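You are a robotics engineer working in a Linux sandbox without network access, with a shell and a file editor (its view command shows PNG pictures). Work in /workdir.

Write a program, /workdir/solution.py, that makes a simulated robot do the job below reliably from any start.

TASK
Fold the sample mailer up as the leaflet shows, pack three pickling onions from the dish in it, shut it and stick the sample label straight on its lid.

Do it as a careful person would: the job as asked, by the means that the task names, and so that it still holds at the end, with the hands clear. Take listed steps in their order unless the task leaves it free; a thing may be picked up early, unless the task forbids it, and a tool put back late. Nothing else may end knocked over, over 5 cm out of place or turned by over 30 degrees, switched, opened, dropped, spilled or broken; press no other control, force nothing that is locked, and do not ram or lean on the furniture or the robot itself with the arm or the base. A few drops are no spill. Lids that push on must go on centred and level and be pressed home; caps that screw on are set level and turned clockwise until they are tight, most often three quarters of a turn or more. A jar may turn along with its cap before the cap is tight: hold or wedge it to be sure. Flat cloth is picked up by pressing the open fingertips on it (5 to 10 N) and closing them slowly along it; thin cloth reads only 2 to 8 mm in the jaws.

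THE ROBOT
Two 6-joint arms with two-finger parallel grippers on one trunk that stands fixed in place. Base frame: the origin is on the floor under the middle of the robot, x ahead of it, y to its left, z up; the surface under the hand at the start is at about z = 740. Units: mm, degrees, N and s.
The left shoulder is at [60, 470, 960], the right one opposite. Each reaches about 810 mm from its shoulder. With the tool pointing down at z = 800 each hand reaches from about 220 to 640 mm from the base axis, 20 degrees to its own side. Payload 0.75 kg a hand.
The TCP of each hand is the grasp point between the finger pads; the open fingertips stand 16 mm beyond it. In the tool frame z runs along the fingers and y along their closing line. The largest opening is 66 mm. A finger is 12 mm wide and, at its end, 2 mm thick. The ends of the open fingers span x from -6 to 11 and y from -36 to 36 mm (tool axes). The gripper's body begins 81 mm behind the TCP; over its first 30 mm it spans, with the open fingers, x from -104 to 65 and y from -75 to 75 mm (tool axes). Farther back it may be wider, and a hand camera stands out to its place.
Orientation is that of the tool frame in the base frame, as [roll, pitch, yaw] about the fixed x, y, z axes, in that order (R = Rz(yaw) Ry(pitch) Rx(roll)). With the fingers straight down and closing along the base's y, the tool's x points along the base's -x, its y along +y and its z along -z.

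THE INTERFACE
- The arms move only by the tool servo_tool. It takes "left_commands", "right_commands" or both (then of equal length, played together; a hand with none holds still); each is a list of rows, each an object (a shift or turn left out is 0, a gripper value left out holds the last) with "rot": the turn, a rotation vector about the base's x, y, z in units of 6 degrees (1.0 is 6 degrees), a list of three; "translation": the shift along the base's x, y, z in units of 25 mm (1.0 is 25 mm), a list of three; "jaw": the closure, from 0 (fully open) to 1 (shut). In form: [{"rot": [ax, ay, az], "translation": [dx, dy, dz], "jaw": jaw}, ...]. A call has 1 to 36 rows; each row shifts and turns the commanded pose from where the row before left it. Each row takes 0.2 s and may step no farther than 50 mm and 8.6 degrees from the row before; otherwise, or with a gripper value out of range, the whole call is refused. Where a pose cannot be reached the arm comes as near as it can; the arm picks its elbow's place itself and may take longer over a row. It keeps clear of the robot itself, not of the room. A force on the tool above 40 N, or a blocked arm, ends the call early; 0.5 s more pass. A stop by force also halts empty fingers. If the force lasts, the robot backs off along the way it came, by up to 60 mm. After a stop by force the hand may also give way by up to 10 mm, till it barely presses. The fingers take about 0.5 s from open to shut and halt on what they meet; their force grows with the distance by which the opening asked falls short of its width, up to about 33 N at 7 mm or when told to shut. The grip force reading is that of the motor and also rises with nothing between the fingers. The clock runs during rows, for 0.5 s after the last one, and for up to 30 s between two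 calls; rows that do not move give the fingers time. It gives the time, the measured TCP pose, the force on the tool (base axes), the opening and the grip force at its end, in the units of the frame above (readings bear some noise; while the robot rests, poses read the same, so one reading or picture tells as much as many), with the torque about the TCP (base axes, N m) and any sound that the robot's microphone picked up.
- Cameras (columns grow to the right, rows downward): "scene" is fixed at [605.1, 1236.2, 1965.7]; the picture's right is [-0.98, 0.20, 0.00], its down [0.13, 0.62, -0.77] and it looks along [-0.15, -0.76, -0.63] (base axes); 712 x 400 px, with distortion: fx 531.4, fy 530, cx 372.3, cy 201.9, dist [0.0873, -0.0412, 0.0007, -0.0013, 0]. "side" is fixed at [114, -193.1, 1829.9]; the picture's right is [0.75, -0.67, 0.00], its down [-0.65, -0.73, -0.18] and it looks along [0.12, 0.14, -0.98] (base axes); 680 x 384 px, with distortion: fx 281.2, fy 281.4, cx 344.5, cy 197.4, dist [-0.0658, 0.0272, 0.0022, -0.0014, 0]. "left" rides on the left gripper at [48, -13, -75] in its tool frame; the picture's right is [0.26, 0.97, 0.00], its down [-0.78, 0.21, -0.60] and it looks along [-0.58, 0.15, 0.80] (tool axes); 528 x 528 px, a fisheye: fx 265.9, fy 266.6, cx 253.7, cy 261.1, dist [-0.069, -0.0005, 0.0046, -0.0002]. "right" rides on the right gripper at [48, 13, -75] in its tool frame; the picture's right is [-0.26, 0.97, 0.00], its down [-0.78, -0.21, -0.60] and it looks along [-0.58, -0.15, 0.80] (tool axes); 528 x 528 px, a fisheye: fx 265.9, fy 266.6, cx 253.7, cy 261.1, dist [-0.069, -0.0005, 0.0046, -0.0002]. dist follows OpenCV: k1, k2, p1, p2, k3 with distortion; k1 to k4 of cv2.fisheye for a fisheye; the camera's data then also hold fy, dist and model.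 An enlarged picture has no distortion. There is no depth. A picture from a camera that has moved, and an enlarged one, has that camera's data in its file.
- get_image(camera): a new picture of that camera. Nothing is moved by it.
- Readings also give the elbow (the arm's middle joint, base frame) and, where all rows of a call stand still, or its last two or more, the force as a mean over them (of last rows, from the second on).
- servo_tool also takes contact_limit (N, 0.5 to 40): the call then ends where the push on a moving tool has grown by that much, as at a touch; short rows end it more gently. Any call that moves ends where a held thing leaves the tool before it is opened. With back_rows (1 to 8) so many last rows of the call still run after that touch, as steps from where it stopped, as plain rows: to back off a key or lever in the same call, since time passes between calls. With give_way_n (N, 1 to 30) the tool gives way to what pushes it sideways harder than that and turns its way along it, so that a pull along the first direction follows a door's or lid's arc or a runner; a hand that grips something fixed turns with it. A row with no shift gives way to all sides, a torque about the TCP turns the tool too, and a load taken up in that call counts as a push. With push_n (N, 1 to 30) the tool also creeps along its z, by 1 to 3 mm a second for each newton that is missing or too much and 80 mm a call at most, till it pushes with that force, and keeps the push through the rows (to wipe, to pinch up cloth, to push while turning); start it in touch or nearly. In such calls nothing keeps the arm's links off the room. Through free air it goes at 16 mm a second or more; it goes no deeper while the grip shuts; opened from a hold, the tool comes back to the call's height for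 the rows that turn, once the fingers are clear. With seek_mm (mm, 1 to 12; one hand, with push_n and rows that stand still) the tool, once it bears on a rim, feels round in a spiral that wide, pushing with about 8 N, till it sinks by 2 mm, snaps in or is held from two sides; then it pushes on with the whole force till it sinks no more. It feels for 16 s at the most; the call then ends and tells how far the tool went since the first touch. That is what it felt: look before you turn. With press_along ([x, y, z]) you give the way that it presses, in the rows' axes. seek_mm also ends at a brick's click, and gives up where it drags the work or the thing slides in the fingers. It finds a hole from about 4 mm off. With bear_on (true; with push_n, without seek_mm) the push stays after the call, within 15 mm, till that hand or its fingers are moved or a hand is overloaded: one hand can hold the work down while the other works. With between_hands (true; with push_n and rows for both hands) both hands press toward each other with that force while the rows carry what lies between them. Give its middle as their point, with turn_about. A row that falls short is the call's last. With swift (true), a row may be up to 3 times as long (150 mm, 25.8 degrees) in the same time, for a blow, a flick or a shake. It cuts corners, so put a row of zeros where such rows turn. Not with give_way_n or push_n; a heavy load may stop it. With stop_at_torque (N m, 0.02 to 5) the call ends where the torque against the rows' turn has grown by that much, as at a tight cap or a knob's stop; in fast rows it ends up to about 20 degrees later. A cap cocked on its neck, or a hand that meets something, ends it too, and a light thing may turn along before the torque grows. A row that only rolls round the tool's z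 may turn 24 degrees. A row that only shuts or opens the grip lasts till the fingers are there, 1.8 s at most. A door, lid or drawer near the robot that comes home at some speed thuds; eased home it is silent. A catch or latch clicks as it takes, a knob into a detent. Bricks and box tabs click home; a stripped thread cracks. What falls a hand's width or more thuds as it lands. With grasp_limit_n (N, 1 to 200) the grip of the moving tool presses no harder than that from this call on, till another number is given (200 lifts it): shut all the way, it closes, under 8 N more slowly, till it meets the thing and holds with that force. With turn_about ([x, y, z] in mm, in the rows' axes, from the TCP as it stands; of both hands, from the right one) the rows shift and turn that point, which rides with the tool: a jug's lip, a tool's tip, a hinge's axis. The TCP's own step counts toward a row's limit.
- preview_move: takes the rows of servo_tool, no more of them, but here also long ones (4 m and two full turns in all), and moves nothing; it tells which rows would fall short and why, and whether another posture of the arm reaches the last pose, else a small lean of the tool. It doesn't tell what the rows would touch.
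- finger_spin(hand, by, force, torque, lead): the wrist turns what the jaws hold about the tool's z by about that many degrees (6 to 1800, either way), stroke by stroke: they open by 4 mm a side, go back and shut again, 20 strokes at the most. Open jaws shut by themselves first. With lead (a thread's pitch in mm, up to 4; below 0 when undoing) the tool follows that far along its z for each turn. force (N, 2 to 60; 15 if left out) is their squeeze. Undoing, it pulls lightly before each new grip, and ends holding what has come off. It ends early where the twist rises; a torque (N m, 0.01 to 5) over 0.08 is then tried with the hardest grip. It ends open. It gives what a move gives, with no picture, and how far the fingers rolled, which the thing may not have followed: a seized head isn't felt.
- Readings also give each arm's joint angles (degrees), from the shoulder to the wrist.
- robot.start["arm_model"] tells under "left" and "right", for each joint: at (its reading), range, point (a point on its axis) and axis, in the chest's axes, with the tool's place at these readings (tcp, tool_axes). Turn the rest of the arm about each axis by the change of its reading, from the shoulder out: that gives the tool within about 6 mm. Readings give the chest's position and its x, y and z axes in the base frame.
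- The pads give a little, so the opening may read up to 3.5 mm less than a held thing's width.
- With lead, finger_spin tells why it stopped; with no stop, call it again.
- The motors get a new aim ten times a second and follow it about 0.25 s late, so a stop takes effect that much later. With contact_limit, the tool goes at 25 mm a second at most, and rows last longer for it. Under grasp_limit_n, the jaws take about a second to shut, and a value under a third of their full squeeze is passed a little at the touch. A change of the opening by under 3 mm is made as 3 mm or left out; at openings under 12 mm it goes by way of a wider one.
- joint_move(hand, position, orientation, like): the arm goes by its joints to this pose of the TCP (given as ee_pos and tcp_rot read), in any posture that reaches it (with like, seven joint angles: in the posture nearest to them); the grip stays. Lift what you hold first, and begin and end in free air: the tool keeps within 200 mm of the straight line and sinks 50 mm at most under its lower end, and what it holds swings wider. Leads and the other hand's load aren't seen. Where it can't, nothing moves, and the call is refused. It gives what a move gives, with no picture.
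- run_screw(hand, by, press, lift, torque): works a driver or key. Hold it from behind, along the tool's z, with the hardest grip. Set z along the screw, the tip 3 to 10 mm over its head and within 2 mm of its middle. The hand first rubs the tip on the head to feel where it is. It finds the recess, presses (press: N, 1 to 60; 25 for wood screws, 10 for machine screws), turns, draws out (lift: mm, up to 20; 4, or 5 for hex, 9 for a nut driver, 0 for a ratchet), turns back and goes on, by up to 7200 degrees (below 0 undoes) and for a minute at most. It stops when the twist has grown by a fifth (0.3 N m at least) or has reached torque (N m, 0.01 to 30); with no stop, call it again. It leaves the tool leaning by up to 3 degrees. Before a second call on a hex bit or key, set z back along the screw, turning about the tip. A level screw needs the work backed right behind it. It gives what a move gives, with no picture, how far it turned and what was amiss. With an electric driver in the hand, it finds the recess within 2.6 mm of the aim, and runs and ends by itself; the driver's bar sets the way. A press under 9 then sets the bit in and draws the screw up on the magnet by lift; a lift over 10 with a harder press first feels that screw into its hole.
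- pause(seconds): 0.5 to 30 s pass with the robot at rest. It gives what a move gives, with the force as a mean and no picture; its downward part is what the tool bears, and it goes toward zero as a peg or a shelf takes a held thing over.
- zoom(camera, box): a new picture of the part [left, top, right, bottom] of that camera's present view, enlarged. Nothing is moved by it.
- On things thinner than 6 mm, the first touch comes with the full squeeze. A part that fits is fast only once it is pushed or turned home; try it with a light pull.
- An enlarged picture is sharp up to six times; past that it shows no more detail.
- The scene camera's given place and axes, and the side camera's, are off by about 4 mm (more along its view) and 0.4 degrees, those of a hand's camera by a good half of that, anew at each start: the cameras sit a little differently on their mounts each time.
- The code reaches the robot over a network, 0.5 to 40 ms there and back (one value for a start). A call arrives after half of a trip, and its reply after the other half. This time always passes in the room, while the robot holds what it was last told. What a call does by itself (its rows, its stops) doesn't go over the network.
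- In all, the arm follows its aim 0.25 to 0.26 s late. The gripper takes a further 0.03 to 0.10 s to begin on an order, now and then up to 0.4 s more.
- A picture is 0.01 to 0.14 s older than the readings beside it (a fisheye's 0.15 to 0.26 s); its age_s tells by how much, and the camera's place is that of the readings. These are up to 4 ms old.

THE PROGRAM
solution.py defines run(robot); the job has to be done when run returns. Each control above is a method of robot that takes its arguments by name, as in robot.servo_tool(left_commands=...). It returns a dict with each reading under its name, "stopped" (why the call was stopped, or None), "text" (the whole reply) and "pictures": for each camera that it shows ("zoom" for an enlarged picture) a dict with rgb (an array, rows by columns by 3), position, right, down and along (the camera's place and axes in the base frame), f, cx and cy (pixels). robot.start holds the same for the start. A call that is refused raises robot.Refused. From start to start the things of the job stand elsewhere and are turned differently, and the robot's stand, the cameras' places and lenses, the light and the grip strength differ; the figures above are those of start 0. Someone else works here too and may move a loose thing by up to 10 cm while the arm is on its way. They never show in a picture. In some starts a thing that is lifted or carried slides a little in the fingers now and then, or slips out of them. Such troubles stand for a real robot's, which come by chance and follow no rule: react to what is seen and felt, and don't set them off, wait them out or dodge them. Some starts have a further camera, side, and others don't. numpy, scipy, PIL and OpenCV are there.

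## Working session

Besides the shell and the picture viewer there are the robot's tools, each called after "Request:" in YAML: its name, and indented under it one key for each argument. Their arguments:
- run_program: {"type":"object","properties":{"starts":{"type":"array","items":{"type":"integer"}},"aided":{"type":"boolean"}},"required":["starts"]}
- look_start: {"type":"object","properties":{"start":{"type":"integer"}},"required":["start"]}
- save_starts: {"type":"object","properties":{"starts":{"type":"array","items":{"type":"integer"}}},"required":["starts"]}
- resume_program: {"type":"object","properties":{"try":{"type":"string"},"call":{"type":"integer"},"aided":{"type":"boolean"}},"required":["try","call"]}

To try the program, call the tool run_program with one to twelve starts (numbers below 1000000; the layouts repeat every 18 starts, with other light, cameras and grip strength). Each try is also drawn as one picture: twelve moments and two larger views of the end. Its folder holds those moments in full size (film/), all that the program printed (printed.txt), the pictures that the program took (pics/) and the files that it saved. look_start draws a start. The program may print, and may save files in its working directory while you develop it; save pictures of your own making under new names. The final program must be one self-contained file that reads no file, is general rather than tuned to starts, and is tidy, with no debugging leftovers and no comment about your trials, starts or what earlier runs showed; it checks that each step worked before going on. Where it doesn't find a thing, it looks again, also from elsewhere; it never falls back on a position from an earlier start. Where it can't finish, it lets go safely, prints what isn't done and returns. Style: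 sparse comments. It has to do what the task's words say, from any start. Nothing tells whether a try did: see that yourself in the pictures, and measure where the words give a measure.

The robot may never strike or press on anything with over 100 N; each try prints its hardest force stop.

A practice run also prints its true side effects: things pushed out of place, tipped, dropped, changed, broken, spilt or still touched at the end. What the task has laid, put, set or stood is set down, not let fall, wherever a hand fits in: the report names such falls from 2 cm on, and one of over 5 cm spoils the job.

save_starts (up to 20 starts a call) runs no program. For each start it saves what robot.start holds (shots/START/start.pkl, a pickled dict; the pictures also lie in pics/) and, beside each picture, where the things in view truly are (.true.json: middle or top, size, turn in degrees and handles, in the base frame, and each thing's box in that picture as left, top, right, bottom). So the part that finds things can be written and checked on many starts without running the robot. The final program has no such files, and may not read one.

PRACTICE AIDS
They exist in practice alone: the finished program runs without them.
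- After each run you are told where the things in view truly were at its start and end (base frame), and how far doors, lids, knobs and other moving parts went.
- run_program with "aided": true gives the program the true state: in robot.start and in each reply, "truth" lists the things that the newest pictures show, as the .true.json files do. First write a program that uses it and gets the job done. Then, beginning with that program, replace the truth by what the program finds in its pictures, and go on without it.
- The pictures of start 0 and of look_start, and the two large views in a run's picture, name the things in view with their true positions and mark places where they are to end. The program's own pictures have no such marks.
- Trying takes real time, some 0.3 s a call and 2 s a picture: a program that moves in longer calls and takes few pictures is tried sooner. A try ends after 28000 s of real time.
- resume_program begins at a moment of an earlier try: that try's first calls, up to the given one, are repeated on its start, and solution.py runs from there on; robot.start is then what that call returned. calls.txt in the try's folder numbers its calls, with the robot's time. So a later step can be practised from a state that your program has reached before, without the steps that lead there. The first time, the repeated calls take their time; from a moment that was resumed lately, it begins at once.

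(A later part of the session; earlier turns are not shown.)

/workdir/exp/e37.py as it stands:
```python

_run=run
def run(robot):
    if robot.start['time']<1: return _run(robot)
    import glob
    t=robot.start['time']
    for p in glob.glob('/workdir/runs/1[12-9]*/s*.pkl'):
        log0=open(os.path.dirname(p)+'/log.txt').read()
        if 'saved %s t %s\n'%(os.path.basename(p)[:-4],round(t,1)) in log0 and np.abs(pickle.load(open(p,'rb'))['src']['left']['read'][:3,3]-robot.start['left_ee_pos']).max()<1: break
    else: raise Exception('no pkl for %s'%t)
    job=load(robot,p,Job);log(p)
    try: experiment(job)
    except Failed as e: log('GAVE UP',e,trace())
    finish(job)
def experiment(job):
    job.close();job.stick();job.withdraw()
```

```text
truly, parts that move: sample mailer back wall turns from 90 (shut) to 0 (open) degrees: -0 at the start, -0 to 103.3 on the way, 78.8 at the end; sample mailer front wall turns from 90 (shut) to 0 (open) degrees: 0 at the start, 0 to 152.3 on the way, 75.8 at the end; sample mailer right outer wall turns from 90 (shut) to 0 (open) degrees: -0 at the start, -0.1 to 1 on the way, 0.2 at the end; sample mailer right back ear turns from 90 (shut) to 0 (open) degrees: 0 at the start, -42.9 to 160.7 on the way, 86.9 at the end; sample mailer right front ear turns from 90 (shut) to 0 (open) degrees: -0 at the start, -44.2 to 165 on the way, 86.3 at the end; sample mailer right wall top turns from 90 (shut) to 0 (open) degrees: 0 at the start, 0 to 1.2 on the way, 0.1 at the end; sample mailer left outer wall turns from 90 (shut) to 0 (open) degrees: -0 at the start, -0 to 12.5 on the way, 0 at the end; sample mailer left back ear turns from 90 (shut) to 0 (open) degrees: 0 at the start, -42.9 to 162.1 on the way, 87.1 at the end
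Not done: folding the mailer, packing the onions, shutting the lid, sticking on the label (a side wall won't come off the table).

start 112: the program ran to its end; ended at 878 s after 715 calls; force stops 1, the hardest at 40 N; side effects: none; picture: runs/122_start112/film.png
truly, at the start (base frame, mm): sample mailer middle [253.0, -23.0, 741.0], turned -101.0 degrees; pickling onion middle [357.0, 408.0, 764.0], turned 164.0 degrees; sample mailer inside top [257.0, -23.0, 743.0], turned -101.0 degrees; pickling onion middle [313.0, 262.0, 763.0], turned 164.0 degrees; pickling onion middle [330.0, 337.0, 765.0], turned 164.0 degrees; sample label middle [316.0, -431.0, 815.0], turned -84.0 degrees; sample mailer back wall middle [341.0, -39.0, 741.0], turned to -0.0 degrees (shut 90.0, open 0.0); sample mailer lid middle [427.0, -55.0, 741.0], turned to -0.0 degrees (shut 90.0, open 0.0); sample mailer right back ear middle [317.0, -157.0, 741.0], turned to 0.0 degrees (shut 90.0, open 0.0); sample mailer right lid wing middle [406.0, -164.0, 741.0], turned to 0.0 degrees (shut 90.0, open 0.0); sample mailer left back ear middle [361.0, 79.0, 741.0], turned to 0.0 degrees (shut 90.0, open 0.0); sample mailer left lid wing middle [447.0, 54.0, 741.0], turned to 0.0 degrees (shut 90.0, open 0.0); sample mailer right outer wall middle [229.0, -151.0, 741.0], turned to -0.0 degrees (shut 90.0, open 0.0); sample mailer tuck flap middle [509.0, -70.0, 741.0], turned to -0.0 degrees (shut 90.0, open 0.0); sample mailer right wall top middle [223.0, -187.0, 741.0], turned to 0.0 degrees (shut 90.0, open 0.0); sample mailer left outer wall middle [277.0, 106.0, 741.0], turned to -0.0 degrees (shut 90.0, open 0.0)
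truly, at the end (base frame, mm): sample mailer middle [391.0, -68.0, 741.0], turned -93.0 degrees; pickling onion middle [357.0, 408.0, 764.0], turned 164.0 degrees; sample mailer inside top [395.0, -69.0, 743.0], turned -93.0 degrees; pickling onion middle [313.0, 262.0, 763.0], turned 164.0 degrees; pickling onion middle [330.0, 337.0, 765.0], turned 164.0 degrees; sample label middle [316.0, -431.0, 815.0], turned -84.0 degrees; sample mailer left inner wall middle [397.0, 61.0, 828.0], turned to 6.3 degrees (shut 90.0, open 0.0); sample mailer left wall top middle [398.0, 72.0, 794.0], turned to 53.1 degrees (shut 90.0, open 0.0); sample mailer right inner wall middle [381.0, -270.0, 742.0], turned to -0.1 degrees (shut 90.0, open 0.0); label feeder middle [354.0, -427.0, 777.0], turned -84.0 degrees; sample mailer right lid wing middle [448.0, -182.0, 861.0], turned to -0.2 degrees (shut 90.0, open 0.0); sample mailer right wall top middle [383.0, -235.0, 742.0], turned to 0.2 degrees (shut 90.0, open 0.0); sample mailer left lid wing middle [459.0, 39.0, 861.0], turned to -0.0 degrees (shut 90.0, open 0.0); sample mailer left outer wall middle [397.0, 51.0, 766.0], turned to 48.9 degrees (shut 90.0, open 0.0); sample mailer right outer wall middle [385.0, -199.0, 742.0], turned to 0.3 degrees (shut 90.0, open 0.0); sample mailer right front ear middle [354.0, -165.0, 773.0], turned to 83.2 degrees (shut 90.0, open 0.0)
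truly, parts that move: sample mailer back wall turns from 90 (shut) to 0 (open) degrees: -0 at the start, -0 to 104.3 on the way, 87.1 at the end; sample mailer lid turns from 90 (shut) to 0 (open) degrees: -0 at the start, -10.7 to 6.7 on the way, 0.2 at the end; sample mailer right back ear turns from 90 (shut) to 0 (open) degrees: 0 at the start, -60.4 to 161.8 on the way, 87 at the end; sample mailer right lid wing turns from 90 (shut) to 0 (open) degrees: 0 at the start, -8.1 to 26.4 on the way, -0.2 at the end; sample mailer left back ear turns from 90 (shut) to 0 (open) degrees: 0 at the start, -60.4 to 162.8 on the way, 87.8 at the end; sample mailer left lid wing turns from 90 (shut) to 0 (open) degrees: 0 at the start, 0 to 0.2 on the way, -0 at the end; sample mailer right outer wall turns from 90 (shut) to 0 (open) degrees: -0 at the start, -0.1 to 1.4 on the way, 0.3 at the end; sample mailer tuck flap turns from 90 (shut) to 0 (open) degrees: -0 at the start, -0 to 0.1 on the way, 0.1 at the end
Not done: folding the mailer, packing the onions, shutting the lid, sticking on the label (the top of a side wall won't bend).

start 113: the program ran to its end; ended at 968 s after 832 calls; force stops 1, the hardest at 40 N; side effects: none; picture: runs/122_start113/film.png
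truly, at the start (base frame, mm): sample mailer middle [247.0, 22.0, 741.0], turned -97.0 degrees; pickling onion middle [288.0, 322.0, 764.0], turned -112.0 degrees; sample mailer inside top [251.0, 21.0, 743.0], turned -97.0 degrees; pickling onion middle [428.0, 264.0, 763.0], turned -112.0 degrees; pickling onion middle [356.0, 289.0, 765.0], turned -112.0 degrees; sample label middle [278.0, -434.0, 815.0], turned -52.0 degrees; dish middle [358.0, 293.0, 749.0], turned -112.0 degrees; sample mailer left inner wall middle [273.0, 222.0, 741.0], turned to 0.0 degrees (shut 90.0, open 0.0); sample mailer left wall top middle [268.0, 187.0, 741.0], turned to 0.0 degrees (shut 90.0, open 0.0); sample mailer left back ear middle [349.0, 129.0, 741.0], turned to 0.0 degrees (shut 90.0, open 0.0); sample mailer right back ear middle [319.0, -109.0, 741.0], turned to 0.0 degrees (shut 90.0, open 0.0); sample mailer right outer wall middle [230.0, -108.0, 741.0], turned to -0.0 degrees (shut 90.0, open 0.0); sample mailer left outer wall middle [264.0, 151.0, 741.0], turned to -0.0 degrees (shut 90.0, open 0.0); sample mailer back wall middle [336.0, 10.0, 741.0], turned to -0.0 degrees (shut 90.0, open 0.0); sample mailer right wall top middle [226.0, -144.0, 741.0], turned to 0.0 degrees (shut 90.0, open 0.0); sample mailer left lid wing middle [436.0, 109.0, 741.0], turned to 0.0 degrees (shut 90.0, open 0.0)
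truly, at the end (base frame, mm): sample mailer middle [380.0, -71.0, 741.0], turned -92.0 degrees; pickling onion middle [288.0, 322.0, 764.0], turned -112.0 degrees; sample mailer inside top [384.0, -71.0, 743.0], turned -92.0 degrees; pickling onion middle [428.0, 264.0, 763.0], turned -112.0 degrees; pickling onion middle [356.0, 289.0, 765.0], turned -112.0 degrees; sample label middle [278.0, -434.0, 815.0], turned -52.0 degrees; sample mailer left inner wall middle [386.0, 82.0, 821.0], turned to 3.6 degrees (shut 90.0, open 0.0); label feeder middle [308.0, -411.0, 777.0], turned -52.0 degrees; sample mailer left wall top middle [386.0, 79.0, 786.0], turned to 43.1 degrees (shut 90.0, open 0.0); sample mailer right inner wall middle [373.0, -273.0, 742.0], turned to -0.1 degrees (shut 90.0, open 0.0); sample mailer right wall top middle [374.0, -238.0, 742.0], turned to 0.2 degrees (shut 90.0, open 0.0); sample mailer left lid wing middle [455.0, 37.0, 861.0], turned to -0.0 degrees (shut 90.0, open 0.0); sample mailer right lid wing middle [447.0, -184.0, 861.0], turned to -1.2 degrees (shut 90.0, open 0.0); sample mailer left outer wall middle [385.0, 53.0, 762.0], turned to 38.6 degrees (shut 90.0, open 0.0); dish middle [358.0, 293.0, 749.0], turned -112.0 degrees; sample mailer right outer wall middle [376.0, -202.0, 742.0], turned to 0.2 degrees (shut 90.0, open 0.0)
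truly, parts that move: sample mailer left inner wall turns from 90 (shut) to 0 (open) degrees: 0 at the start, -0.3 to 17.4 on the way, 3.6 at the end; sample mailer left wall top turns from 90 (shut) to 0 (open) degrees: 0 at the start, -0.7 to 94.8 on the way, 43.1 at the end; sample mailer left back ear turns from 90 (shut) to 0 (open) degrees: 0 at the start, -47.8 to 161.1 on the way, 85.4 at the end; sample mailer right back ear turns from 90 (shut) to 0 (open) degrees: 0 at the start, -47.8 to 161.5 on the way, 86.8 at the end; sample mailer right outer wall turns from 90 (shut) to 0 (open) degrees: -0 at the start, -0.1 to 1 on the way, 0.2 at the end; sample mailer left outer wall turns from 90 (shut) to 0 (open) degrees: -0 at the start, -0.1 to 90.9 on the way, 38.6 at the end; sample mailer back wall turns from 90 (shut) to 0 (open) degrees: -0 at the start, -0 to 103.8 on the way, 83.5 at the end; sample mailer right wall top turns from 90 (shut) to 0 (open) degrees: 0 at the start, 0 to 1.1 on the way, 0.2 at the end
Not done: folding the mailer, packing the onions, shutting the lid, sticking on the label (it did not hold).

start 114: the program ran to its end; ended at 1569 s after 1299 calls; force stops 0; side effects: none; picture: runs/122_start114/film.png
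truly, at the start (base frame, mm): sample mailer middle [257.0, -26.0, 741.0], turned -119.0 degrees; pickling onion middle [319.0, 399.0, 763.0], turned -16.0 degrees; sample mailer inside top [261.0, -28.0, 743.0], turned -119.0 degrees; pickling onion middle [303.0, 324.0, 765.0], turned -16.0 degrees; pickling onion middle [277.0, 253.0, 764.0], turned -16.0 degrees; sample label middle [310.0, -417.0, 815.0], turned -89.0 degrees; sample mailer back wall middle [335.0, -70.0, 741.0], turned to -0.0 degrees (shut 90.0, open 0.0); sample mailer lid middle [412.0, -112.0, 741.0], turned to -0.0 degrees (shut 90.0, open 0.0); sample mailer left back ear middle [392.0, 36.0, 741.0], turned to 0.0 degrees (shut 90.0, open 0.0); sample mailer right back ear middle [276.0, -174.0, 741.0], turned to 0.0 degrees (shut 90.0, open 0.0); sample mailer left lid wing middle [465.0, -15.0, 741.0], turned to 0.0 degrees (shut 90.0, open 0.0); sample mailer right lid wing middle [358.0, -209.0, 741.0], turned to 0.0 degrees (shut 90.0, open 0.0); sample mailer left outer wall middle [321.0, 88.0, 741.0], turned to -0.0 degrees (shut 90.0, open 0.0); sample mailer right outer wall middle [194.0, -141.0, 741.0], turned to -0.0 degrees (shut 90.0, open 0.0); sample mailer tuck flap middle [485.0, -152.0, 741.0], turned to -0.0 degrees (shut 90.0, open 0.0); dish middle [298.0, 326.0, 749.0], turned -16.0 degrees
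truly, at the end (base frame, mm): sample mailer middle [381.0, -108.0, 741.0], turned -73.0 degrees; pickling onion middle [353.0, -96.0, 762.0], turned -168.0 degrees; sample mailer inside top [385.0, -107.0, 743.0], turned -73.0 degrees; pickling onion middle [405.0, -164.0, 758.0], turned -85.0 degrees; pickling onion middle [363.0, -163.0, 762.0], turned -111.0 degrees; sample label middle [310.0, -417.0, 815.0], turned -89.0 degrees; label feeder middle [348.0, -416.0, 777.0], turned -89.0 degrees; sample mailer left wall top middle [353.0, -17.0, 806.0], turned to 90.7 degrees (shut 90.0, open 0.0); sample mailer left lid wing middle [353.0, -26.0, 822.0], turned to 91.1 degrees (shut 90.0, open 0.0); sample mailer right wall top middle [409.0, -199.0, 806.0], turned to 91.6 degrees (shut 90.0, open 0.0); sample mailer right lid wing middle [404.0, -191.0, 822.0], turned to 91.5 degrees (shut 90.0, open 0.0); sample mailer left outer wall middle [352.0, -14.0, 774.0], turned to 89.6 degrees (shut 90.0, open 0.0); sample mailer right outer wall middle [410.0, -202.0, 774.0], turned to 89.6 degrees (shut 90.0, open 0.0); sample mailer left inner wall middle [354.0, -21.0, 774.0], turned to 88.7 degrees (shut 90.0, open 0.0); sample mailer right inner wall middle [408.0, -195.0, 774.0], turned to 87.8 degrees (shut 90.0, open 0.0); dish middle [273.0, 332.0, 749.0], turned -27.0 degrees
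truly, parts that move: sample mailer back wall turns from 90 (shut) to 0 (open) degrees: -0 at the start, -0 to 103.8 on the way, 90.8 at the end; sample mailer lid turns from 90 (shut) to 0 (open) degrees: -0 at the start, -1.9 to 86.7 on the way, 50.9 at the end; sample mailer left back ear turns from 90 (shut) to 0 (open) degrees: 0 at the start, -54.6 to 161.6 on the way, 89.5 at the end; sample mailer right back ear turns from 90 (shut) to 0 (open) degrees: 0 at the start, -54.6 to 160.9 on the way, 89.5 at the end; sample mailer left lid wing turns from 90 (shut) to 0 (open) degrees: 0 at the start, 0 to 172 on the way, 91.1 at the end; sample mailer right lid wing turns from 90 (shut) to 0 (open) degrees: 0 at the start, -2.4 to 172 on the way, 91.5 at the end; sample mailer left outer wall turns from 90 (shut) to 0 (open) degrees: -0 at the start, -0.1 to 90.4 on the way, 89.6 at the end; sample mailer right outer wall turns from 90 (shut) to 0 (open) degrees: -0 at the start, -1.2 to 90.4 on the way, 89.6 at the end
Not done: shutting the lid, sticking on the label (the left hand can't reach [292. -90. 863.]).

start 115: the program ran to its end; ended at 1192 s after 968 calls; force stops 0; side effects: none; picture: runs/122_start115/film.png
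truly, at the start (base frame, mm): sample mailer middle [338.0, -23.0, 741.0], turned -60.0 degrees; pickling onion middle [272.0, 278.0, 764.0], turned -90.0 degrees; sample mailer inside top [341.0, -21.0, 743.0], turned -60.0 degrees; pickling onion middle [348.0, 272.0, 765.0], turned -90.0 degrees; pickling onion middle [424.0, 277.0, 763.0], turned -90.0 degrees; sample label middle [338.0, -425.0, 815.0], turned -69.0 degrees; sample mailer left lid wing middle [435.0, 162.0, 741.0], turned to 0.0 degrees (shut 90.0, open 0.0); dish middle [348.0, 277.0, 749.0], turned -90.0 degrees; sample mailer left back ear middle [353.0, 125.0, 741.0], turned to 0.0 degrees (shut 90.0, open 0.0); sample mailer lid middle [490.0, 66.0, 741.0], turned to -0.0 degrees (shut 90.0, open 0.0); sample mailer front wall middle [261.0, -67.0, 741.0], turned to 0.0 degrees (shut 90.0, open 0.0); sample mailer tuck flap middle [563.0, 108.0, 741.0], turned to -0.0 degrees (shut 90.0, open 0.0); sample mailer left wall top middle [254.0, 122.0, 741.0], turned to 0.0 degrees (shut 90.0, open 0.0); sample mailer left inner wall middle [236.0, 152.0, 741.0], turned to 0.0 degrees (shut 90.0, open 0.0); sample mailer left outer wall middle [272.0, 91.0, 741.0], turned to -0.0 degrees (shut 90.0, open 0.0); sample mailer back wall middle [415.0, 22.0, 741.0], turned to -0.0 degrees (shut 90.0, open 0.0)
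truly, at the end (base frame, mm): sample mailer middle [385.0, -27.0, 741.0], turned -84.0 degrees; pickling onion middle [393.0, 31.0, 764.0], turned -173.0 degrees; sample mailer inside top [389.0, -26.0, 743.0], turned -84.0 degrees; pickling onion middle [404.0, -77.0, 762.0], turned -171.0 degrees; pickling onion middle [384.0, -10.0, 762.0], turned 95.0 degrees; sample label middle [392.0, -41.0, 806.0], turned -84.0 degrees; dish middle [348.0, 277.0, 749.0], turned -90.0 degrees; label feeder middle [374.0, -411.0, 777.0], turned -69.0 degrees; sample mailer left wall top middle [376.0, 68.0, 806.0], turned to 92.2 degrees (shut 90.0, open 0.0); sample mailer left outer wall middle [376.0, 72.0, 774.0], turned to 89.6 degrees (shut 90.0, open 0.0); sample mailer right wall top middle [395.0, -121.0, 806.0], turned to 90.8 degrees (shut 90.0, open 0.0); sample mailer left front ear middle [344.0, 65.0, 773.0], turned to 89.5 degrees (shut 90.0, open 0.0); sample mailer left inner wall middle [376.0, 64.0, 774.0], turned to 87.2 degrees (shut 90.0, open 0.0); sample mailer left lid wing middle [378.0, 60.0, 780.0], turned to 91.3 degrees (shut 90.0, open 0.0); sample mailer right front ear middle [363.0, -124.0, 773.0], turned to 89.5 degrees (shut 90.0, open 0.0); sample mailer right outer wall middle [395.0, -125.0, 774.0], turned to 89.6 degrees (shut 90.0, open 0.0)
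truly, parts that move: sample mailer left lid wing turns from 90 (shut) to 0 (open) degrees: 0 at the start, 0 to 172 on the way, 91.3 at the end; sample mailer left back ear turns from 90 (shut) to 0 (open) degrees: 0 at the start, -58.8 to 160.2 on the way, 89.5 at the end; sample mailer lid turns from 90 (shut) to 0 (open) degrees: -0 at the start, -1.4 to 91.5 on the way, 91.2 at the end; sample mailer front wall turns from 90 (shut) to 0 (open) degrees: 0 at the start, 0 to 150.1 on the way, 89.2 at the end; sample mailer tuck flap turns from 90 (shut) to 0 (open) degrees: -0 at the start, -0 to 148.8 on the way, 88.4 at the end; sample mailer left wall top turns from 90 (shut) to 0 (open) degrees: 0 at the start, -0.8 to 94.7 on the way, 92.2 at the end; sample mailer left inner wall turns from 90 (shut) to 0 (open) degrees: 0 at the start, 0 to 108.4 on the way, 87.2 at the end; sample mailer left outer wall turns from 90 (shut) to 0 (open) degrees: -0 at the start, -0.1 to 90.8 on the way, 89.6 at the end

start 116: the program ran to its end; ended at 1213 s after 1028 calls; force stops 0; side effects: none; picture: runs/122_start116/film.png
truly, at the start (base frame, mm): sample mailer middle [237.0, 3.0, 741.0], turned -97.0 degrees; pickling onion middle [363.0, 276.0, 764.0], turned -81.0 degrees; sample mailer inside top [241.0, 2.0, 743.0], turned -97.0 degrees; pickling onion middle [512.0, 300.0, 763.0], turned -81.0 degrees; pickling onion middle [438.0, 283.0, 765.0], turned -81.0 degrees; sample label middle [301.0, -395.0, 815.0], turned -112.0 degrees; sample mailer back wall middle [326.0, -9.0, 741.0], turned to -0.0 degrees (shut 90.0, open 0.0); sample mailer lid middle [412.0, -20.0, 741.0], turned to -0.0 degrees (shut 90.0, open 0.0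); sample mailer right back ear middle [309.0, -128.0, 741.0], turned to 0.0 degrees (shut 90.0, open 0.0); sample mailer right lid wing middle [398.0, -130.0, 741.0], turned to 0.0 degrees (shut 90.0, open 0.0); dish middle [437.0, 288.0, 749.0], turned -81.0 degrees; sample mailer left back ear middle [340.0, 110.0, 741.0], turned to 0.0 degrees (shut 90.0, open 0.0); sample mailer tuck flap middle [495.0, -31.0, 741.0], turned to -0.0 degrees (shut 90.0, open 0.0); sample mailer left lid wing middle [427.0, 90.0, 741.0], turned to 0.0 degrees (shut 90.0, open 0.0); sample mailer right outer wall middle [220.0, -127.0, 741.0], turned to -0.0 degrees (shut 90.0, open 0.0); sample mailer right wall top middle [216.0, -163.0, 741.0], turned to 0.0 degrees (shut 90.0, open 0.0)
truly, at the end (base frame, mm): sample mailer middle [391.0, -33.0, 741.0], turned -85.0 degrees; pickling onion middle [407.0, 18.0, 763.0], turned -176.0 degrees; sample mailer inside top [395.0, -32.0, 743.0], turned -85.0 degrees; pickling onion middle [416.0, -89.0, 764.0], turned -173.0 degrees; pickling onion middle [360.0, -41.0, 761.0], turned 175.0 degrees; sample label middle [398.0, -46.0, 806.0], turned -85.0 degrees; label feeder middle [336.0, -409.0, 777.0], turned -112.0 degrees; sample mailer left wall top middle [383.0, 62.0, 806.0], turned to 91.6 degrees (shut 90.0, open 0.0); dish middle [443.0, 286.0, 749.0], turned -78.0 degrees; sample mailer right wall top middle [399.0, -127.0, 806.0], turned to 91.3 degrees (shut 90.0, open 0.0); sample mailer left outer wall middle [383.0, 66.0, 774.0], turned to 89.6 degrees (shut 90.0, open 0.0); sample mailer left front ear middle [352.0, 60.0, 773.0], turned to 89.5 degrees (shut 90.0, open 0.0); sample mailer left inner wall middle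 [384.0, 59.0, 774.0], turned to 87.7 degrees (shut 90.0, open 0.0); sample mailer left lid wing middle [385.0, 54.0, 780.0], turned to 91.3 degrees (shut 90.0, open 0.0); sample mailer right front ear middle [367.0, -130.0, 773.0], turned to 89.5 degrees (shut 90.0, open 0.0); sample mailer right outer wall middle [399.0, -131.0, 774.0], turned to 89.6 degrees (shut 90.0, open 0.0)
truly, parts that move: sample mailer back wall turns from 90 (shut) to 0 (open) degrees: -0 at the start, -0 to 104.6 on the way, 91.2 at the end; sample mailer lid turns from 90 (shut) to 0 (open) degrees: -0 at the start, -5.1 to 91.5 on the way, 91.1 at the end; sample mailer right back ear turns from 90 (shut) to 0 (open) degrees: 0 at the start, -52.1 to 158.6 on the way, 89.5 at the end; sample mailer right lid wing turns from 90 (shut) to 0 (open) degrees: 0 at the start, -8.7 to 172 on the way, 100.2 at the end; sample mailer left back ear turns from 90 (shut) to 0 (open) degrees: 0 at the start, -52.1 to 161.2 on the way, 89.5 at the end; sample mailer tuck flap turns from 90 (shut) to 0 (open) degrees: -0 at the start, -0 to 149.7 on the way, 88.5 at the end; sample mailer left lid wing turns from 90 (shut) to 0 (open) degrees: 0 at the start, 0 to 172 on the way, 91.3 at the end; sample mailer right outer wall turns from 90 (shut) to 0 (open) degrees: -0 at the start, -0.9 to 90.5 on the way, 89.6 at the end

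start 118: the program ran to its end; ended at 1238 s after 990 calls; force stops 0; side effects: none; picture: runs/122_start118/film.png
truly, at the start (base frame, mm): sample mailer middle [266.0, 9.0, 741.0], turned -54.0 degrees; pickling onion middle [441.0, 388.0, 763.0], turned -84.0 degrees; sample mailer inside top [269.0, 11.0, 743.0], turned -54.0 degrees; pickling onion middle [365.0, 375.0, 765.0], turned -84.0 degrees; pickling onion middle [290.0, 372.0, 764.0], turned -84.0 degrees; sample label middle [277.0, -361.0, 815.0], turned -92.0 degrees; dish middle [365.0, 380.0, 749.0], turned -84.0 degrees; sample mailer right outer wall middle [342.0, -98.0, 741.0], turned to -0.0 degrees (shut 90.0, open 0.0); sample mailer right back ear middle [407.0, -38.0, 741.0], turned to 0.0 degrees (shut 90.0, open 0.0); sample mailer right wall top middle [363.0, -127.0, 741.0], turned to 0.0 degrees (shut 90.0, open 0.0); sample mailer left lid wing middle [345.0, 202.0, 741.0], turned to 0.0 degrees (shut 90.0, open 0.0); sample mailer back wall middle [338.0, 61.0, 741.0], turned to -0.0 degrees (shut 90.0, open 0.0); sample mailer right inner wall middle [383.0, -156.0, 741.0], turned to 0.0 degrees (shut 90.0, open 0.0); sample mailer right front ear middle [264.0, -140.0, 741.0], turned to -0.0 degrees (shut 90.0, open 0.0); sample mailer right lid wing middle [474.0, 21.0, 741.0], turned to 0.0 degrees (shut 90.0, open 0.0); sample mailer front wall middle [193.0, -43.0, 741.0], turned to 0.0 degrees (shut 90.0, open 0.0)
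truly, at the end (base frame, mm): sample mailer middle [386.0, -26.0, 741.0], turned -84.0 degrees; pickling onion middle [399.0, 32.0, 763.0], turned -175.0 degrees; sample mailer inside top [390.0, -26.0, 743.0], turned -84.0 degrees; pickling onion middle [410.0, -80.0, 764.0], turned -173.0 degrees; pickling onion middle [357.0, -31.0, 762.0], turned -176.0 degrees; sample label middle [393.0, -44.0, 806.0], turned -84.0 degrees; label feeder middle [314.0, -362.0, 777.0], turned -92.0 degrees; sample mailer left wall top middle [376.0, 68.0, 806.0], turned to 92.5 degrees (shut 90.0, open 0.0); sample mailer right wall top middle [396.0, -121.0, 807.0], turned to 88.5 degrees (shut 90.0, open 0.0); sample mailer left outer wall middle [376.0, 72.0, 774.0], turned to 89.6 degrees (shut 90.0, open 0.0); sample mailer right front ear middle [365.0, -124.0, 773.0], turned to 89.5 degrees (shut 90.0, open 0.0); sample mailer left front ear middle [344.0, 65.0, 773.0], turned to 89.5 degrees (shut 90.0, open 0.0); sample mailer left inner wall middle [376.0, 65.0, 774.0], turned to 86.8 degrees (shut 90.0, open 0.0); sample mailer left lid wing middle [378.0, 59.0, 780.0], turned to 92.7 degrees (shut 90.0, open 0.0); sample mailer right outer wall middle [397.0, -124.0, 774.0], turned to 89.6 degrees (shut 90.0, open 0.0); sample mailer right inner wall middle [396.0, -117.0, 775.0], turned to 90.8 degrees (shut 90.0, open 0.0)
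truly, parts that move: sample mailer right outer wall turns from 90 (shut) to 0 (open) degrees: -0 at the start, -1 to 90.4 on the way, 89.6 at the end; sample mailer right back ear turns from 90 (shut) to 0 (open) degrees: 0 at the start, -41.9 to 158.9 on the way, 89.5 at the end; sample mailer right wall top turns from 90 (shut) to 0 (open) degrees: 0 at the start, 0 to 99.6 on the way, 88.5 at the end; sample mailer left lid wing turns from 90 (shut) to 0 (open) degrees: 0 at the start, -0.7 to 172 on the way, 92.7 at the end; sample mailer back wall turns from 90 (shut) to 0 (open) degrees: -0 at the start, -0 to 104 on the way, 91.2 at the end; sample mailer right inner wall turns from 90 (shut) to 0 (open) degrees: 0 at the start, -0.1 to 106.7 on the way, 90.8 at the end; sample mailer right front ear turns from 90 (shut) to 0 (open) degrees: -0 at the start, -43.4 to 167.5 on the way, 89.5 at the end; sample mailer right lid wing turns from 90 (shut) to 0 (open) degrees: 0 at the start, -3.2 to 172 on the way, 102.4 at the end

start 120: the program ran to its end; ended at 1454 s after 1202 calls; force stops 0; side effects: none; picture: runs/122_start120/film.png
truly, at the start (base frame, mm): sample mailer middle [316.0, -47.0, 741.0], turned -95.0 degrees; pickling onion middle [337.0, 317.0, 765.0], turned 68.0 degrees; sample mailer inside top [320.0, -47.0, 743.0], turned -95.0 degrees; pickling onion middle [406.0, 285.0, 764.0], turned 68.0 degrees; pickling onion middle [265.0, 341.0, 763.0], turned 68.0 degrees; sample label middle [273.0, -409.0, 815.0], turned -108.0 degrees; sample mailer back wall middle [405.0, -55.0, 741.0], turned to -0.0 degrees (shut 90.0, open 0.0); sample mailer right outer wall middle [305.0, -177.0, 741.0], turned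 to -0.0 degrees (shut 90.0, open 0.0); sample mailer right back ear middle [393.0, -174.0, 741.0], turned to 0.0 degrees (shut 90.0, open 0.0); sample mailer front wall middle [228.0, -39.0, 741.0], turned to 0.0 degrees (shut 90.0, open 0.0); sample mailer right wall top middle [301.0, -213.0, 741.0], turned to 0.0 degrees (shut 90.0, open 0.0); sample mailer right front ear middle [218.0, -159.0, 741.0], turned to -0.0 degrees (shut 90.0, open 0.0); sample mailer lid middle [492.0, -62.0, 741.0], turned to -0.0 degrees (shut 90.0, open 0.0); sample mailer left back ear middle [414.0, 65.0, 741.0], turned to 0.0 degrees (shut 90.0, open 0.0); sample mailer right lid wing middle [482.0, -173.0, 741.0], turned to 0.0 degrees (shut 90.0, open 0.0); sample mailer left outer wall middle [327.0, 84.0, 741.0], turned to -0.0 degrees (shut 90.0, open 0.0)
truly, at the end (base frame, mm): sample mailer middle [385.0, -30.0, 741.0], turned -85.0 degrees; pickling onion middle [413.0, 35.0, 762.0], turned 15.0 degrees; sample mailer inside top [389.0, -30.0, 743.0], turned -85.0 degrees; pickling onion middle [414.0, -81.0, 764.0], turned 6.0 degrees; pickling onion middle [353.0, -37.0, 762.0], turned -175.0 degrees; sample label middle [386.0, -51.0, 808.0], turned -84.0 degrees; sample mailer right inner wall middle [400.0, -199.0, 817.0], turned to 7.2 degrees (shut 90.0, open 0.0); sample mailer right wall top middle [398.0, -176.0, 790.0], turned to -2.2 degrees (shut 90.0, open 0.0); dish middle [335.0, 313.0, 749.0], turned 69.0 degrees; sample mailer left wall top middle [376.0, 65.0, 807.0], turned to 87.6 degrees (shut 90.0, open 0.0); label feeder middle [309.0, -421.0, 777.0], turned -108.0 degrees; sample mailer right outer wall middle [396.0, -151.0, 765.0], turned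 to 45.5 degrees (shut 90.0, open 0.0); sample mailer left outer wall middle [376.0, 68.0, 774.0], turned to 89.6 degrees (shut 90.0, open 0.0); sample mailer left front ear middle [344.0, 62.0, 773.0], turned to 89.5 degrees (shut 90.0, open 0.0); sample mailer left lid wing middle [377.0, 56.0, 782.0], turned to 91.4 degrees (shut 90.0, open 0.0); sample mailer left inner wall middle [376.0, 61.0, 775.0], turned to 91.7 degrees (shut 90.0, open 0.0)
truly, parts that move: sample mailer back wall turns from 90 (shut) to 0 (open) degrees: -0 at the start, -0 to 105 on the way, 90.9 at the end; sample mailer right outer wall turns from 90 (shut) to 0 (open) degrees: -0 at the start, -0.6 to 90.5 on the way, 45.5 at the end; sample mailer right back ear turns from 90 (shut) to 0 (open) degrees: 0 at the start, -46.6 to 161.4 on the way, 87.3 at the end; sample mailer front wall turns from 90 (shut) to 0 (open) degrees: 0 at the start, 0 to 152.8 on the way, 88.6 at the end; sample mailer right wall top turns from 90 (shut) to 0 (open) degrees: 0 at the start, -45.9 to 99.6 on the way, -2.2 at the end; sample mailer right front ear turns from 90 (shut) to 0 (open) degrees: -0 at the start, -44.5 to 163.6 on the way, 88.5 at the end; sample mailer lid turns from 90 (shut) to 0 (open) degrees: -0 at the start, -3.9 to 94.8 on the way, 89.1 at the end; sample mailer left back ear turns from 90 (shut) to 0 (open) degrees: 0 at the start, -46.6 to 160.7 on the way, 89.5 at the end

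start 122: the program ran to its end; ended at 1363 s after 1141 calls; force stops 1, the hardest at 40 N; side effects: none; picture: runs/122_start122/film.png
truly, at the start (base frame, mm): sample mailer middle [330.0, 52.0, 741.0], turned -119.0 degrees; pickling onion middle [322.0, 351.0, 765.0], turned -93.0 degrees; sample mailer inside top [333.0, 50.0, 743.0], turned -119.0 degrees; pickling onion middle [247.0, 361.0, 764.0], turned -93.0 degrees; pickling onion middle [399.0, 352.0, 763.0], turned -93.0 degrees; sample label middle [322.0, -322.0, 815.0], turned -87.0 degrees; dish middle [323.0, 356.0, 749.0], turned -93.0 degrees; sample mailer left inner wall middle [427.0, 229.0, 741.0], turned to 0.0 degrees (shut 90.0, open 0.0); sample mailer left front ear middle [311.0, 199.0, 741.0], turned to -0.0 degrees (shut 90.0, open 0.0); sample mailer left wall top middle [410.0, 198.0, 741.0], turned to 0.0 degrees (shut 90.0, open 0.0); sample mailer right outer wall middle [267.0, -63.0, 741.0], turned to -0.0 degrees (shut 90.0, open 0.0); sample mailer right front ear middle [195.0, -11.0, 741.0], turned to -0.0 degrees (shut 90.0, open 0.0); sample mailer front wall middle [252.0, 95.0, 741.0], turned to 0.0 degrees (shut 90.0, open 0.0); sample mailer left outer wall middle [393.0, 167.0, 741.0], turned to -0.0 degrees (shut 90.0, open 0.0); sample mailer right wall top middle [250.0, -94.0, 741.0], turned to 0.0 degrees (shut 90.0, open 0.0); sample mailer right back ear middle [349.0, -95.0, 741.0], turned to 0.0 degrees (shut 90.0, open 0.0)
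truly, at the end (base frame, mm): sample mailer middle [390.0, -25.0, 741.0], turned -85.0 degrees; pickling onion middle [403.0, 30.0, 762.0], turned -176.0 degrees; sample mailer inside top [394.0, -25.0, 743.0], turned -85.0 degrees; pickling onion middle [412.0, -74.0, 764.0], turned -176.0 degrees; pickling onion middle [372.0, -24.0, 763.0], turned 96.0 degrees; sample label middle [397.0, -40.0, 806.0], turned -86.0 degrees; label feeder middle [360.0, -320.0, 777.0], turned -87.0 degrees; sample mailer left wall top middle [383.0, 70.0, 807.0], turned to 90.3 degrees (shut 90.0, open 0.0); sample mailer right wall top middle [398.0, -120.0, 806.0], turned to 93.6 degrees (shut 90.0, open 0.0); sample mailer left outer wall middle [382.0, 73.0, 774.0], turned to 89.6 degrees (shut 90.0, open 0.0); sample mailer left front ear middle [351.0, 67.0, 773.0], turned to 89.5 degrees (shut 90.0, open 0.0); sample mailer left inner wall middle [383.0, 66.0, 774.0], turned to 89.1 degrees (shut 90.0, open 0.0); sample mailer left lid wing middle [384.0, 61.0, 780.0], turned to 91.4 degrees (shut 90.0, open 0.0); dish middle [323.0, 356.0, 749.0], turned -93.0 degrees; sample mailer right outer wall middle [398.0, -123.0, 774.0], turned to 89.6 degrees (shut 90.0, open 0.0); sample mailer right inner wall middle [398.0, -116.0, 774.0], turned to 85.8 degrees (shut 90.0, open 0.0)
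truly, parts that move: sample mailer left inner wall turns from 90 (shut) to 0 (open) degrees: 0 at the start, 0 to 109.7 on the way, 89.1 at the end; sample mailer left front ear turns from 90 (shut) to 0 (open) degrees: -0 at the start, -55.7 to 157.9 on the way, 89.5 at the end; sample mailer left wall top turns from 90 (shut) to 0 (open) degrees: 0 at the start, -0.8 to 93 on the way, 90.3 at the end; sample mailer right outer wall turns from 90 (shut) to 0 (open) degrees: -0 at the start, -0.5 to 90.4 on the way, 89.6 at the end; sample mailer right front ear turns from 90 (shut) to 0 (open) degrees: -0 at the start, -51.1 to 171.1 on the way, 89.5 at the end; sample mailer front wall turns from 90 (shut) to 0 (open) degrees: 0 at the start, 0 to 154.3 on the way, 89.2 at the end; sample mailer left outer wall turns from 90 (shut) to 0 (open) degrees: -0 at the start, -0.1 to 90.4 on the way, 89.6 at the end; sample mailer right wall top turns from 90 (shut) to 0 (open) degrees: 0 at the start, 0 to 98.6 on the way, 93.6 at the end

start 123: the program ran to its end; ended at 868 s after 705 calls; force stops 0; side effects: none; picture: runs/122_start123/film.png
truly, at the start (base frame, mm): sample mailer middle [329.0, 24.0, 741.0], turned -114.0 degrees; pickling onion middle [259.0, 331.0, 764.0], turned -97.0 degrees; sample mailer inside top [332.0, 22.0, 743.0], turned -114.0 degrees; pickling onion middle [333.0, 317.0, 765.0], turned -97.0 degrees; pickling onion middle [409.0, 313.0, 763.0], turned -97.0 degrees; sample label middle [319.0, -429.0, 815.0], turned -53.0 degrees; dish middle [334.0, 322.0, 749.0], turned -97.0 degrees; sample mailer right outer wall middle [275.0, -95.0, 741.0], turned to -0.0 degrees (shut 90.0, open 0.0);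 sample mailer right wall top middle [260.0, -128.0, 741.0], turned to 0.0 degrees (shut 90.0, open 0.0); sample mailer right front ear middle [199.0, -49.0, 741.0], turned to -0.0 degrees (shut 90.0, open 0.0); sample mailer right back ear middle [359.0, -121.0, 741.0], turned to 0.0 degrees (shut 90.0, open 0.0); sample mailer right inner wall middle [246.0, -160.0, 741.0], turned to 0.0 degrees (shut 90.0, open 0.0); sample mailer left inner wall middle [412.0, 208.0, 741.0], turned to 0.0 degrees (shut 90.0, open 0.0); sample mailer front wall middle [248.0, 61.0, 741.0], turned to 0.0 degrees (shut 90.0, open 0.0); sample mailer back wall middle [410.0, -13.0, 741.0], turned to -0.0 degrees (shut 90.0, open 0.0); sample mailer left wall top middle [397.0, 176.0, 741.0], turned to 0.0 degrees (shut 90.0, open 0.0)
truly, at the end (base frame, mm): sample mailer middle [384.0, -45.0, 741.0], turned -89.0 degrees; pickling onion middle [259.0, 331.0, 764.0], turned -97.0 degrees; sample mailer inside top [388.0, -45.0, 743.0], turned -89.0 degrees; pickling onion middle [333.0, 317.0, 765.0], turned -97.0 degrees; pickling onion middle [409.0, 313.0, 763.0], turned -97.0 degrees; sample label middle [319.0, -429.0, 815.0], turned -53.0 degrees; sample mailer left inner wall middle [382.0, 86.0, 829.0], turned to 2.1 degrees (shut 90.0, open 0.0); sample mailer left wall top middle [382.0, 94.0, 795.0], turned to 51.9 degrees (shut 90.0, open 0.0); label feeder middle [349.0, -406.0, 777.0], turned -53.0 degrees; sample mailer right inner wall middle [387.0, -247.0, 742.0], turned to -0.1 degrees (shut 90.0, open 0.0); sample mailer right wall top middle [386.0, -212.0, 742.0], turned to 0.4 degrees (shut 90.0, open 0.0); sample mailer right lid wing middle [450.0, -155.0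, 861.0], turned to -1.5 degrees (shut 90.0, open 0.0); sample mailer left lid wing middle [447.0, 67.0, 861.0], turned to 0.1 degrees (shut 90.0, open 0.0); sample mailer left outer wall middle [383.0, 74.0, 767.0], turned to 49.9 degrees (shut 90.0, open 0.0); dish middle [334.0, 322.0, 749.0], turned -97.0 degrees; sample mailer right outer wall middle [386.0, -176.0, 742.0], turned to 0.2 degrees (shut 90.0, open 0.0)
truly, parts that move: sample mailer right outer wall turns from 90 (shut) to 0 (open) degrees: -0 at the start, -0.1 to 1 on the way, 0.2 at the end; sample mailer right wall top turns from 90 (shut) to 0 (open) degrees: 0 at the start, 0 to 1.1 on the way, 0.4 at the end; sample mailer right front ear turns from 90 (shut) to 0 (open) degrees: -0 at the start, -51.9 to 159.4 on the way, 86 at the end; sample mailer right back ear turns from 90 (shut) to 0 (open) degrees: 0 at the start, -41 to 161.4 on the way, 86.7 at the end; sample mailer right inner wall turns from 90 (shut) to 0 (open) degrees: 0 at the start, -0.1 to 0 on the way, -0.1 at the end; sample mailer left inner wall turns from 90 (shut) to 0 (open) degrees: 0 at the start, -7.3 to 15.2 on the way, 2.1 at the end; sample mailer front wall turns from 90 (shut) to 0 (open) degrees: 0 at the start, 0 to 155 on the way, 87.5 at the end; sample mailer back wall turns from 90 (shut) to 0 (open) degrees: -0 at the start, -0 to 103.7 on the way, 86.5 at the end
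Not done: folding the mailer, packing the onions, shutting the lid, sticking on the label (the top of a side wall won't bend).
```

```bash
cd /workdir; ls; wc -l src/*.py exp/dev.py exp/e37.py; cat mk.sh last.sh pts.sh
```

```text
clr.py
dbg.py
dry.py
env.py
exp
geo.py
last.sh
lay.py
lib.py
lk.py
mk.sh
mont.py
pics
plan_all.py
pts.sh
runs
shots
sim2.py
solution.py
src
src_ctx6
src_ctx7
src_ctx8
start0
summ.py
t.py
t1.py
t2.py
t3.py
tlab.py
v
wl.py
    81 src/a_head.py
    68 src/b_cam.py
    91 src/c_model.py
   254 src/d_fit.py
    82 src/d_things.py
   223 src/e_arm.py
   118 src/f_rig.py
   298 src/g_job.py
   335 src/h_fold.py
   207 src/i_pack.py
    94 src/j_label.py
   189 src/k_run.py
   165 exp/dev.py
    16 exp/e37.py
  2221 total
#!/bin/bash
cd /workdir; cat src/*.py "$@" > solution.py; cat src/*.py > lib.py; python3 -c "import ast;ast.parse(open('solution.py').read())"
#!/bin/bash
# last.sh [run-prefix]: log of the newest try (V=regex to hide, G=regex to keep, N lines), montage of its snaps
cd /workdir; d=${D:-$(ls -dt runs/*/ | head -1)}; echo $d; grep -v "${V:-touch\|^saved}" $d/log.txt | grep "${G:-.}" | cut -c1-${W:-170} | tail -${N:-60}; tail -2 $d/printed.txt
if [ -d $d/snap ]; then python3 mont.py v/a.png ${1:-3} ${2:-0.9} $d/snap/*.png; else python3 -c "from PIL import Image;Image.new('RGB',(8,8)).save('v/a.png')"; fi
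#!/bin/bash
# pts.sh run-dir: resume points
d=$(ls -d /workdir/runs/$1* | head -1); grep -B1 -h '^saved' $d/log.txt | grep -v '^--' | paste - - | while read a n name b s c t; do echo -n "$s:$name@$(grep " $t s " $d/calls.txt | tail -1 | awk '{print $1}') "; done; echo
```

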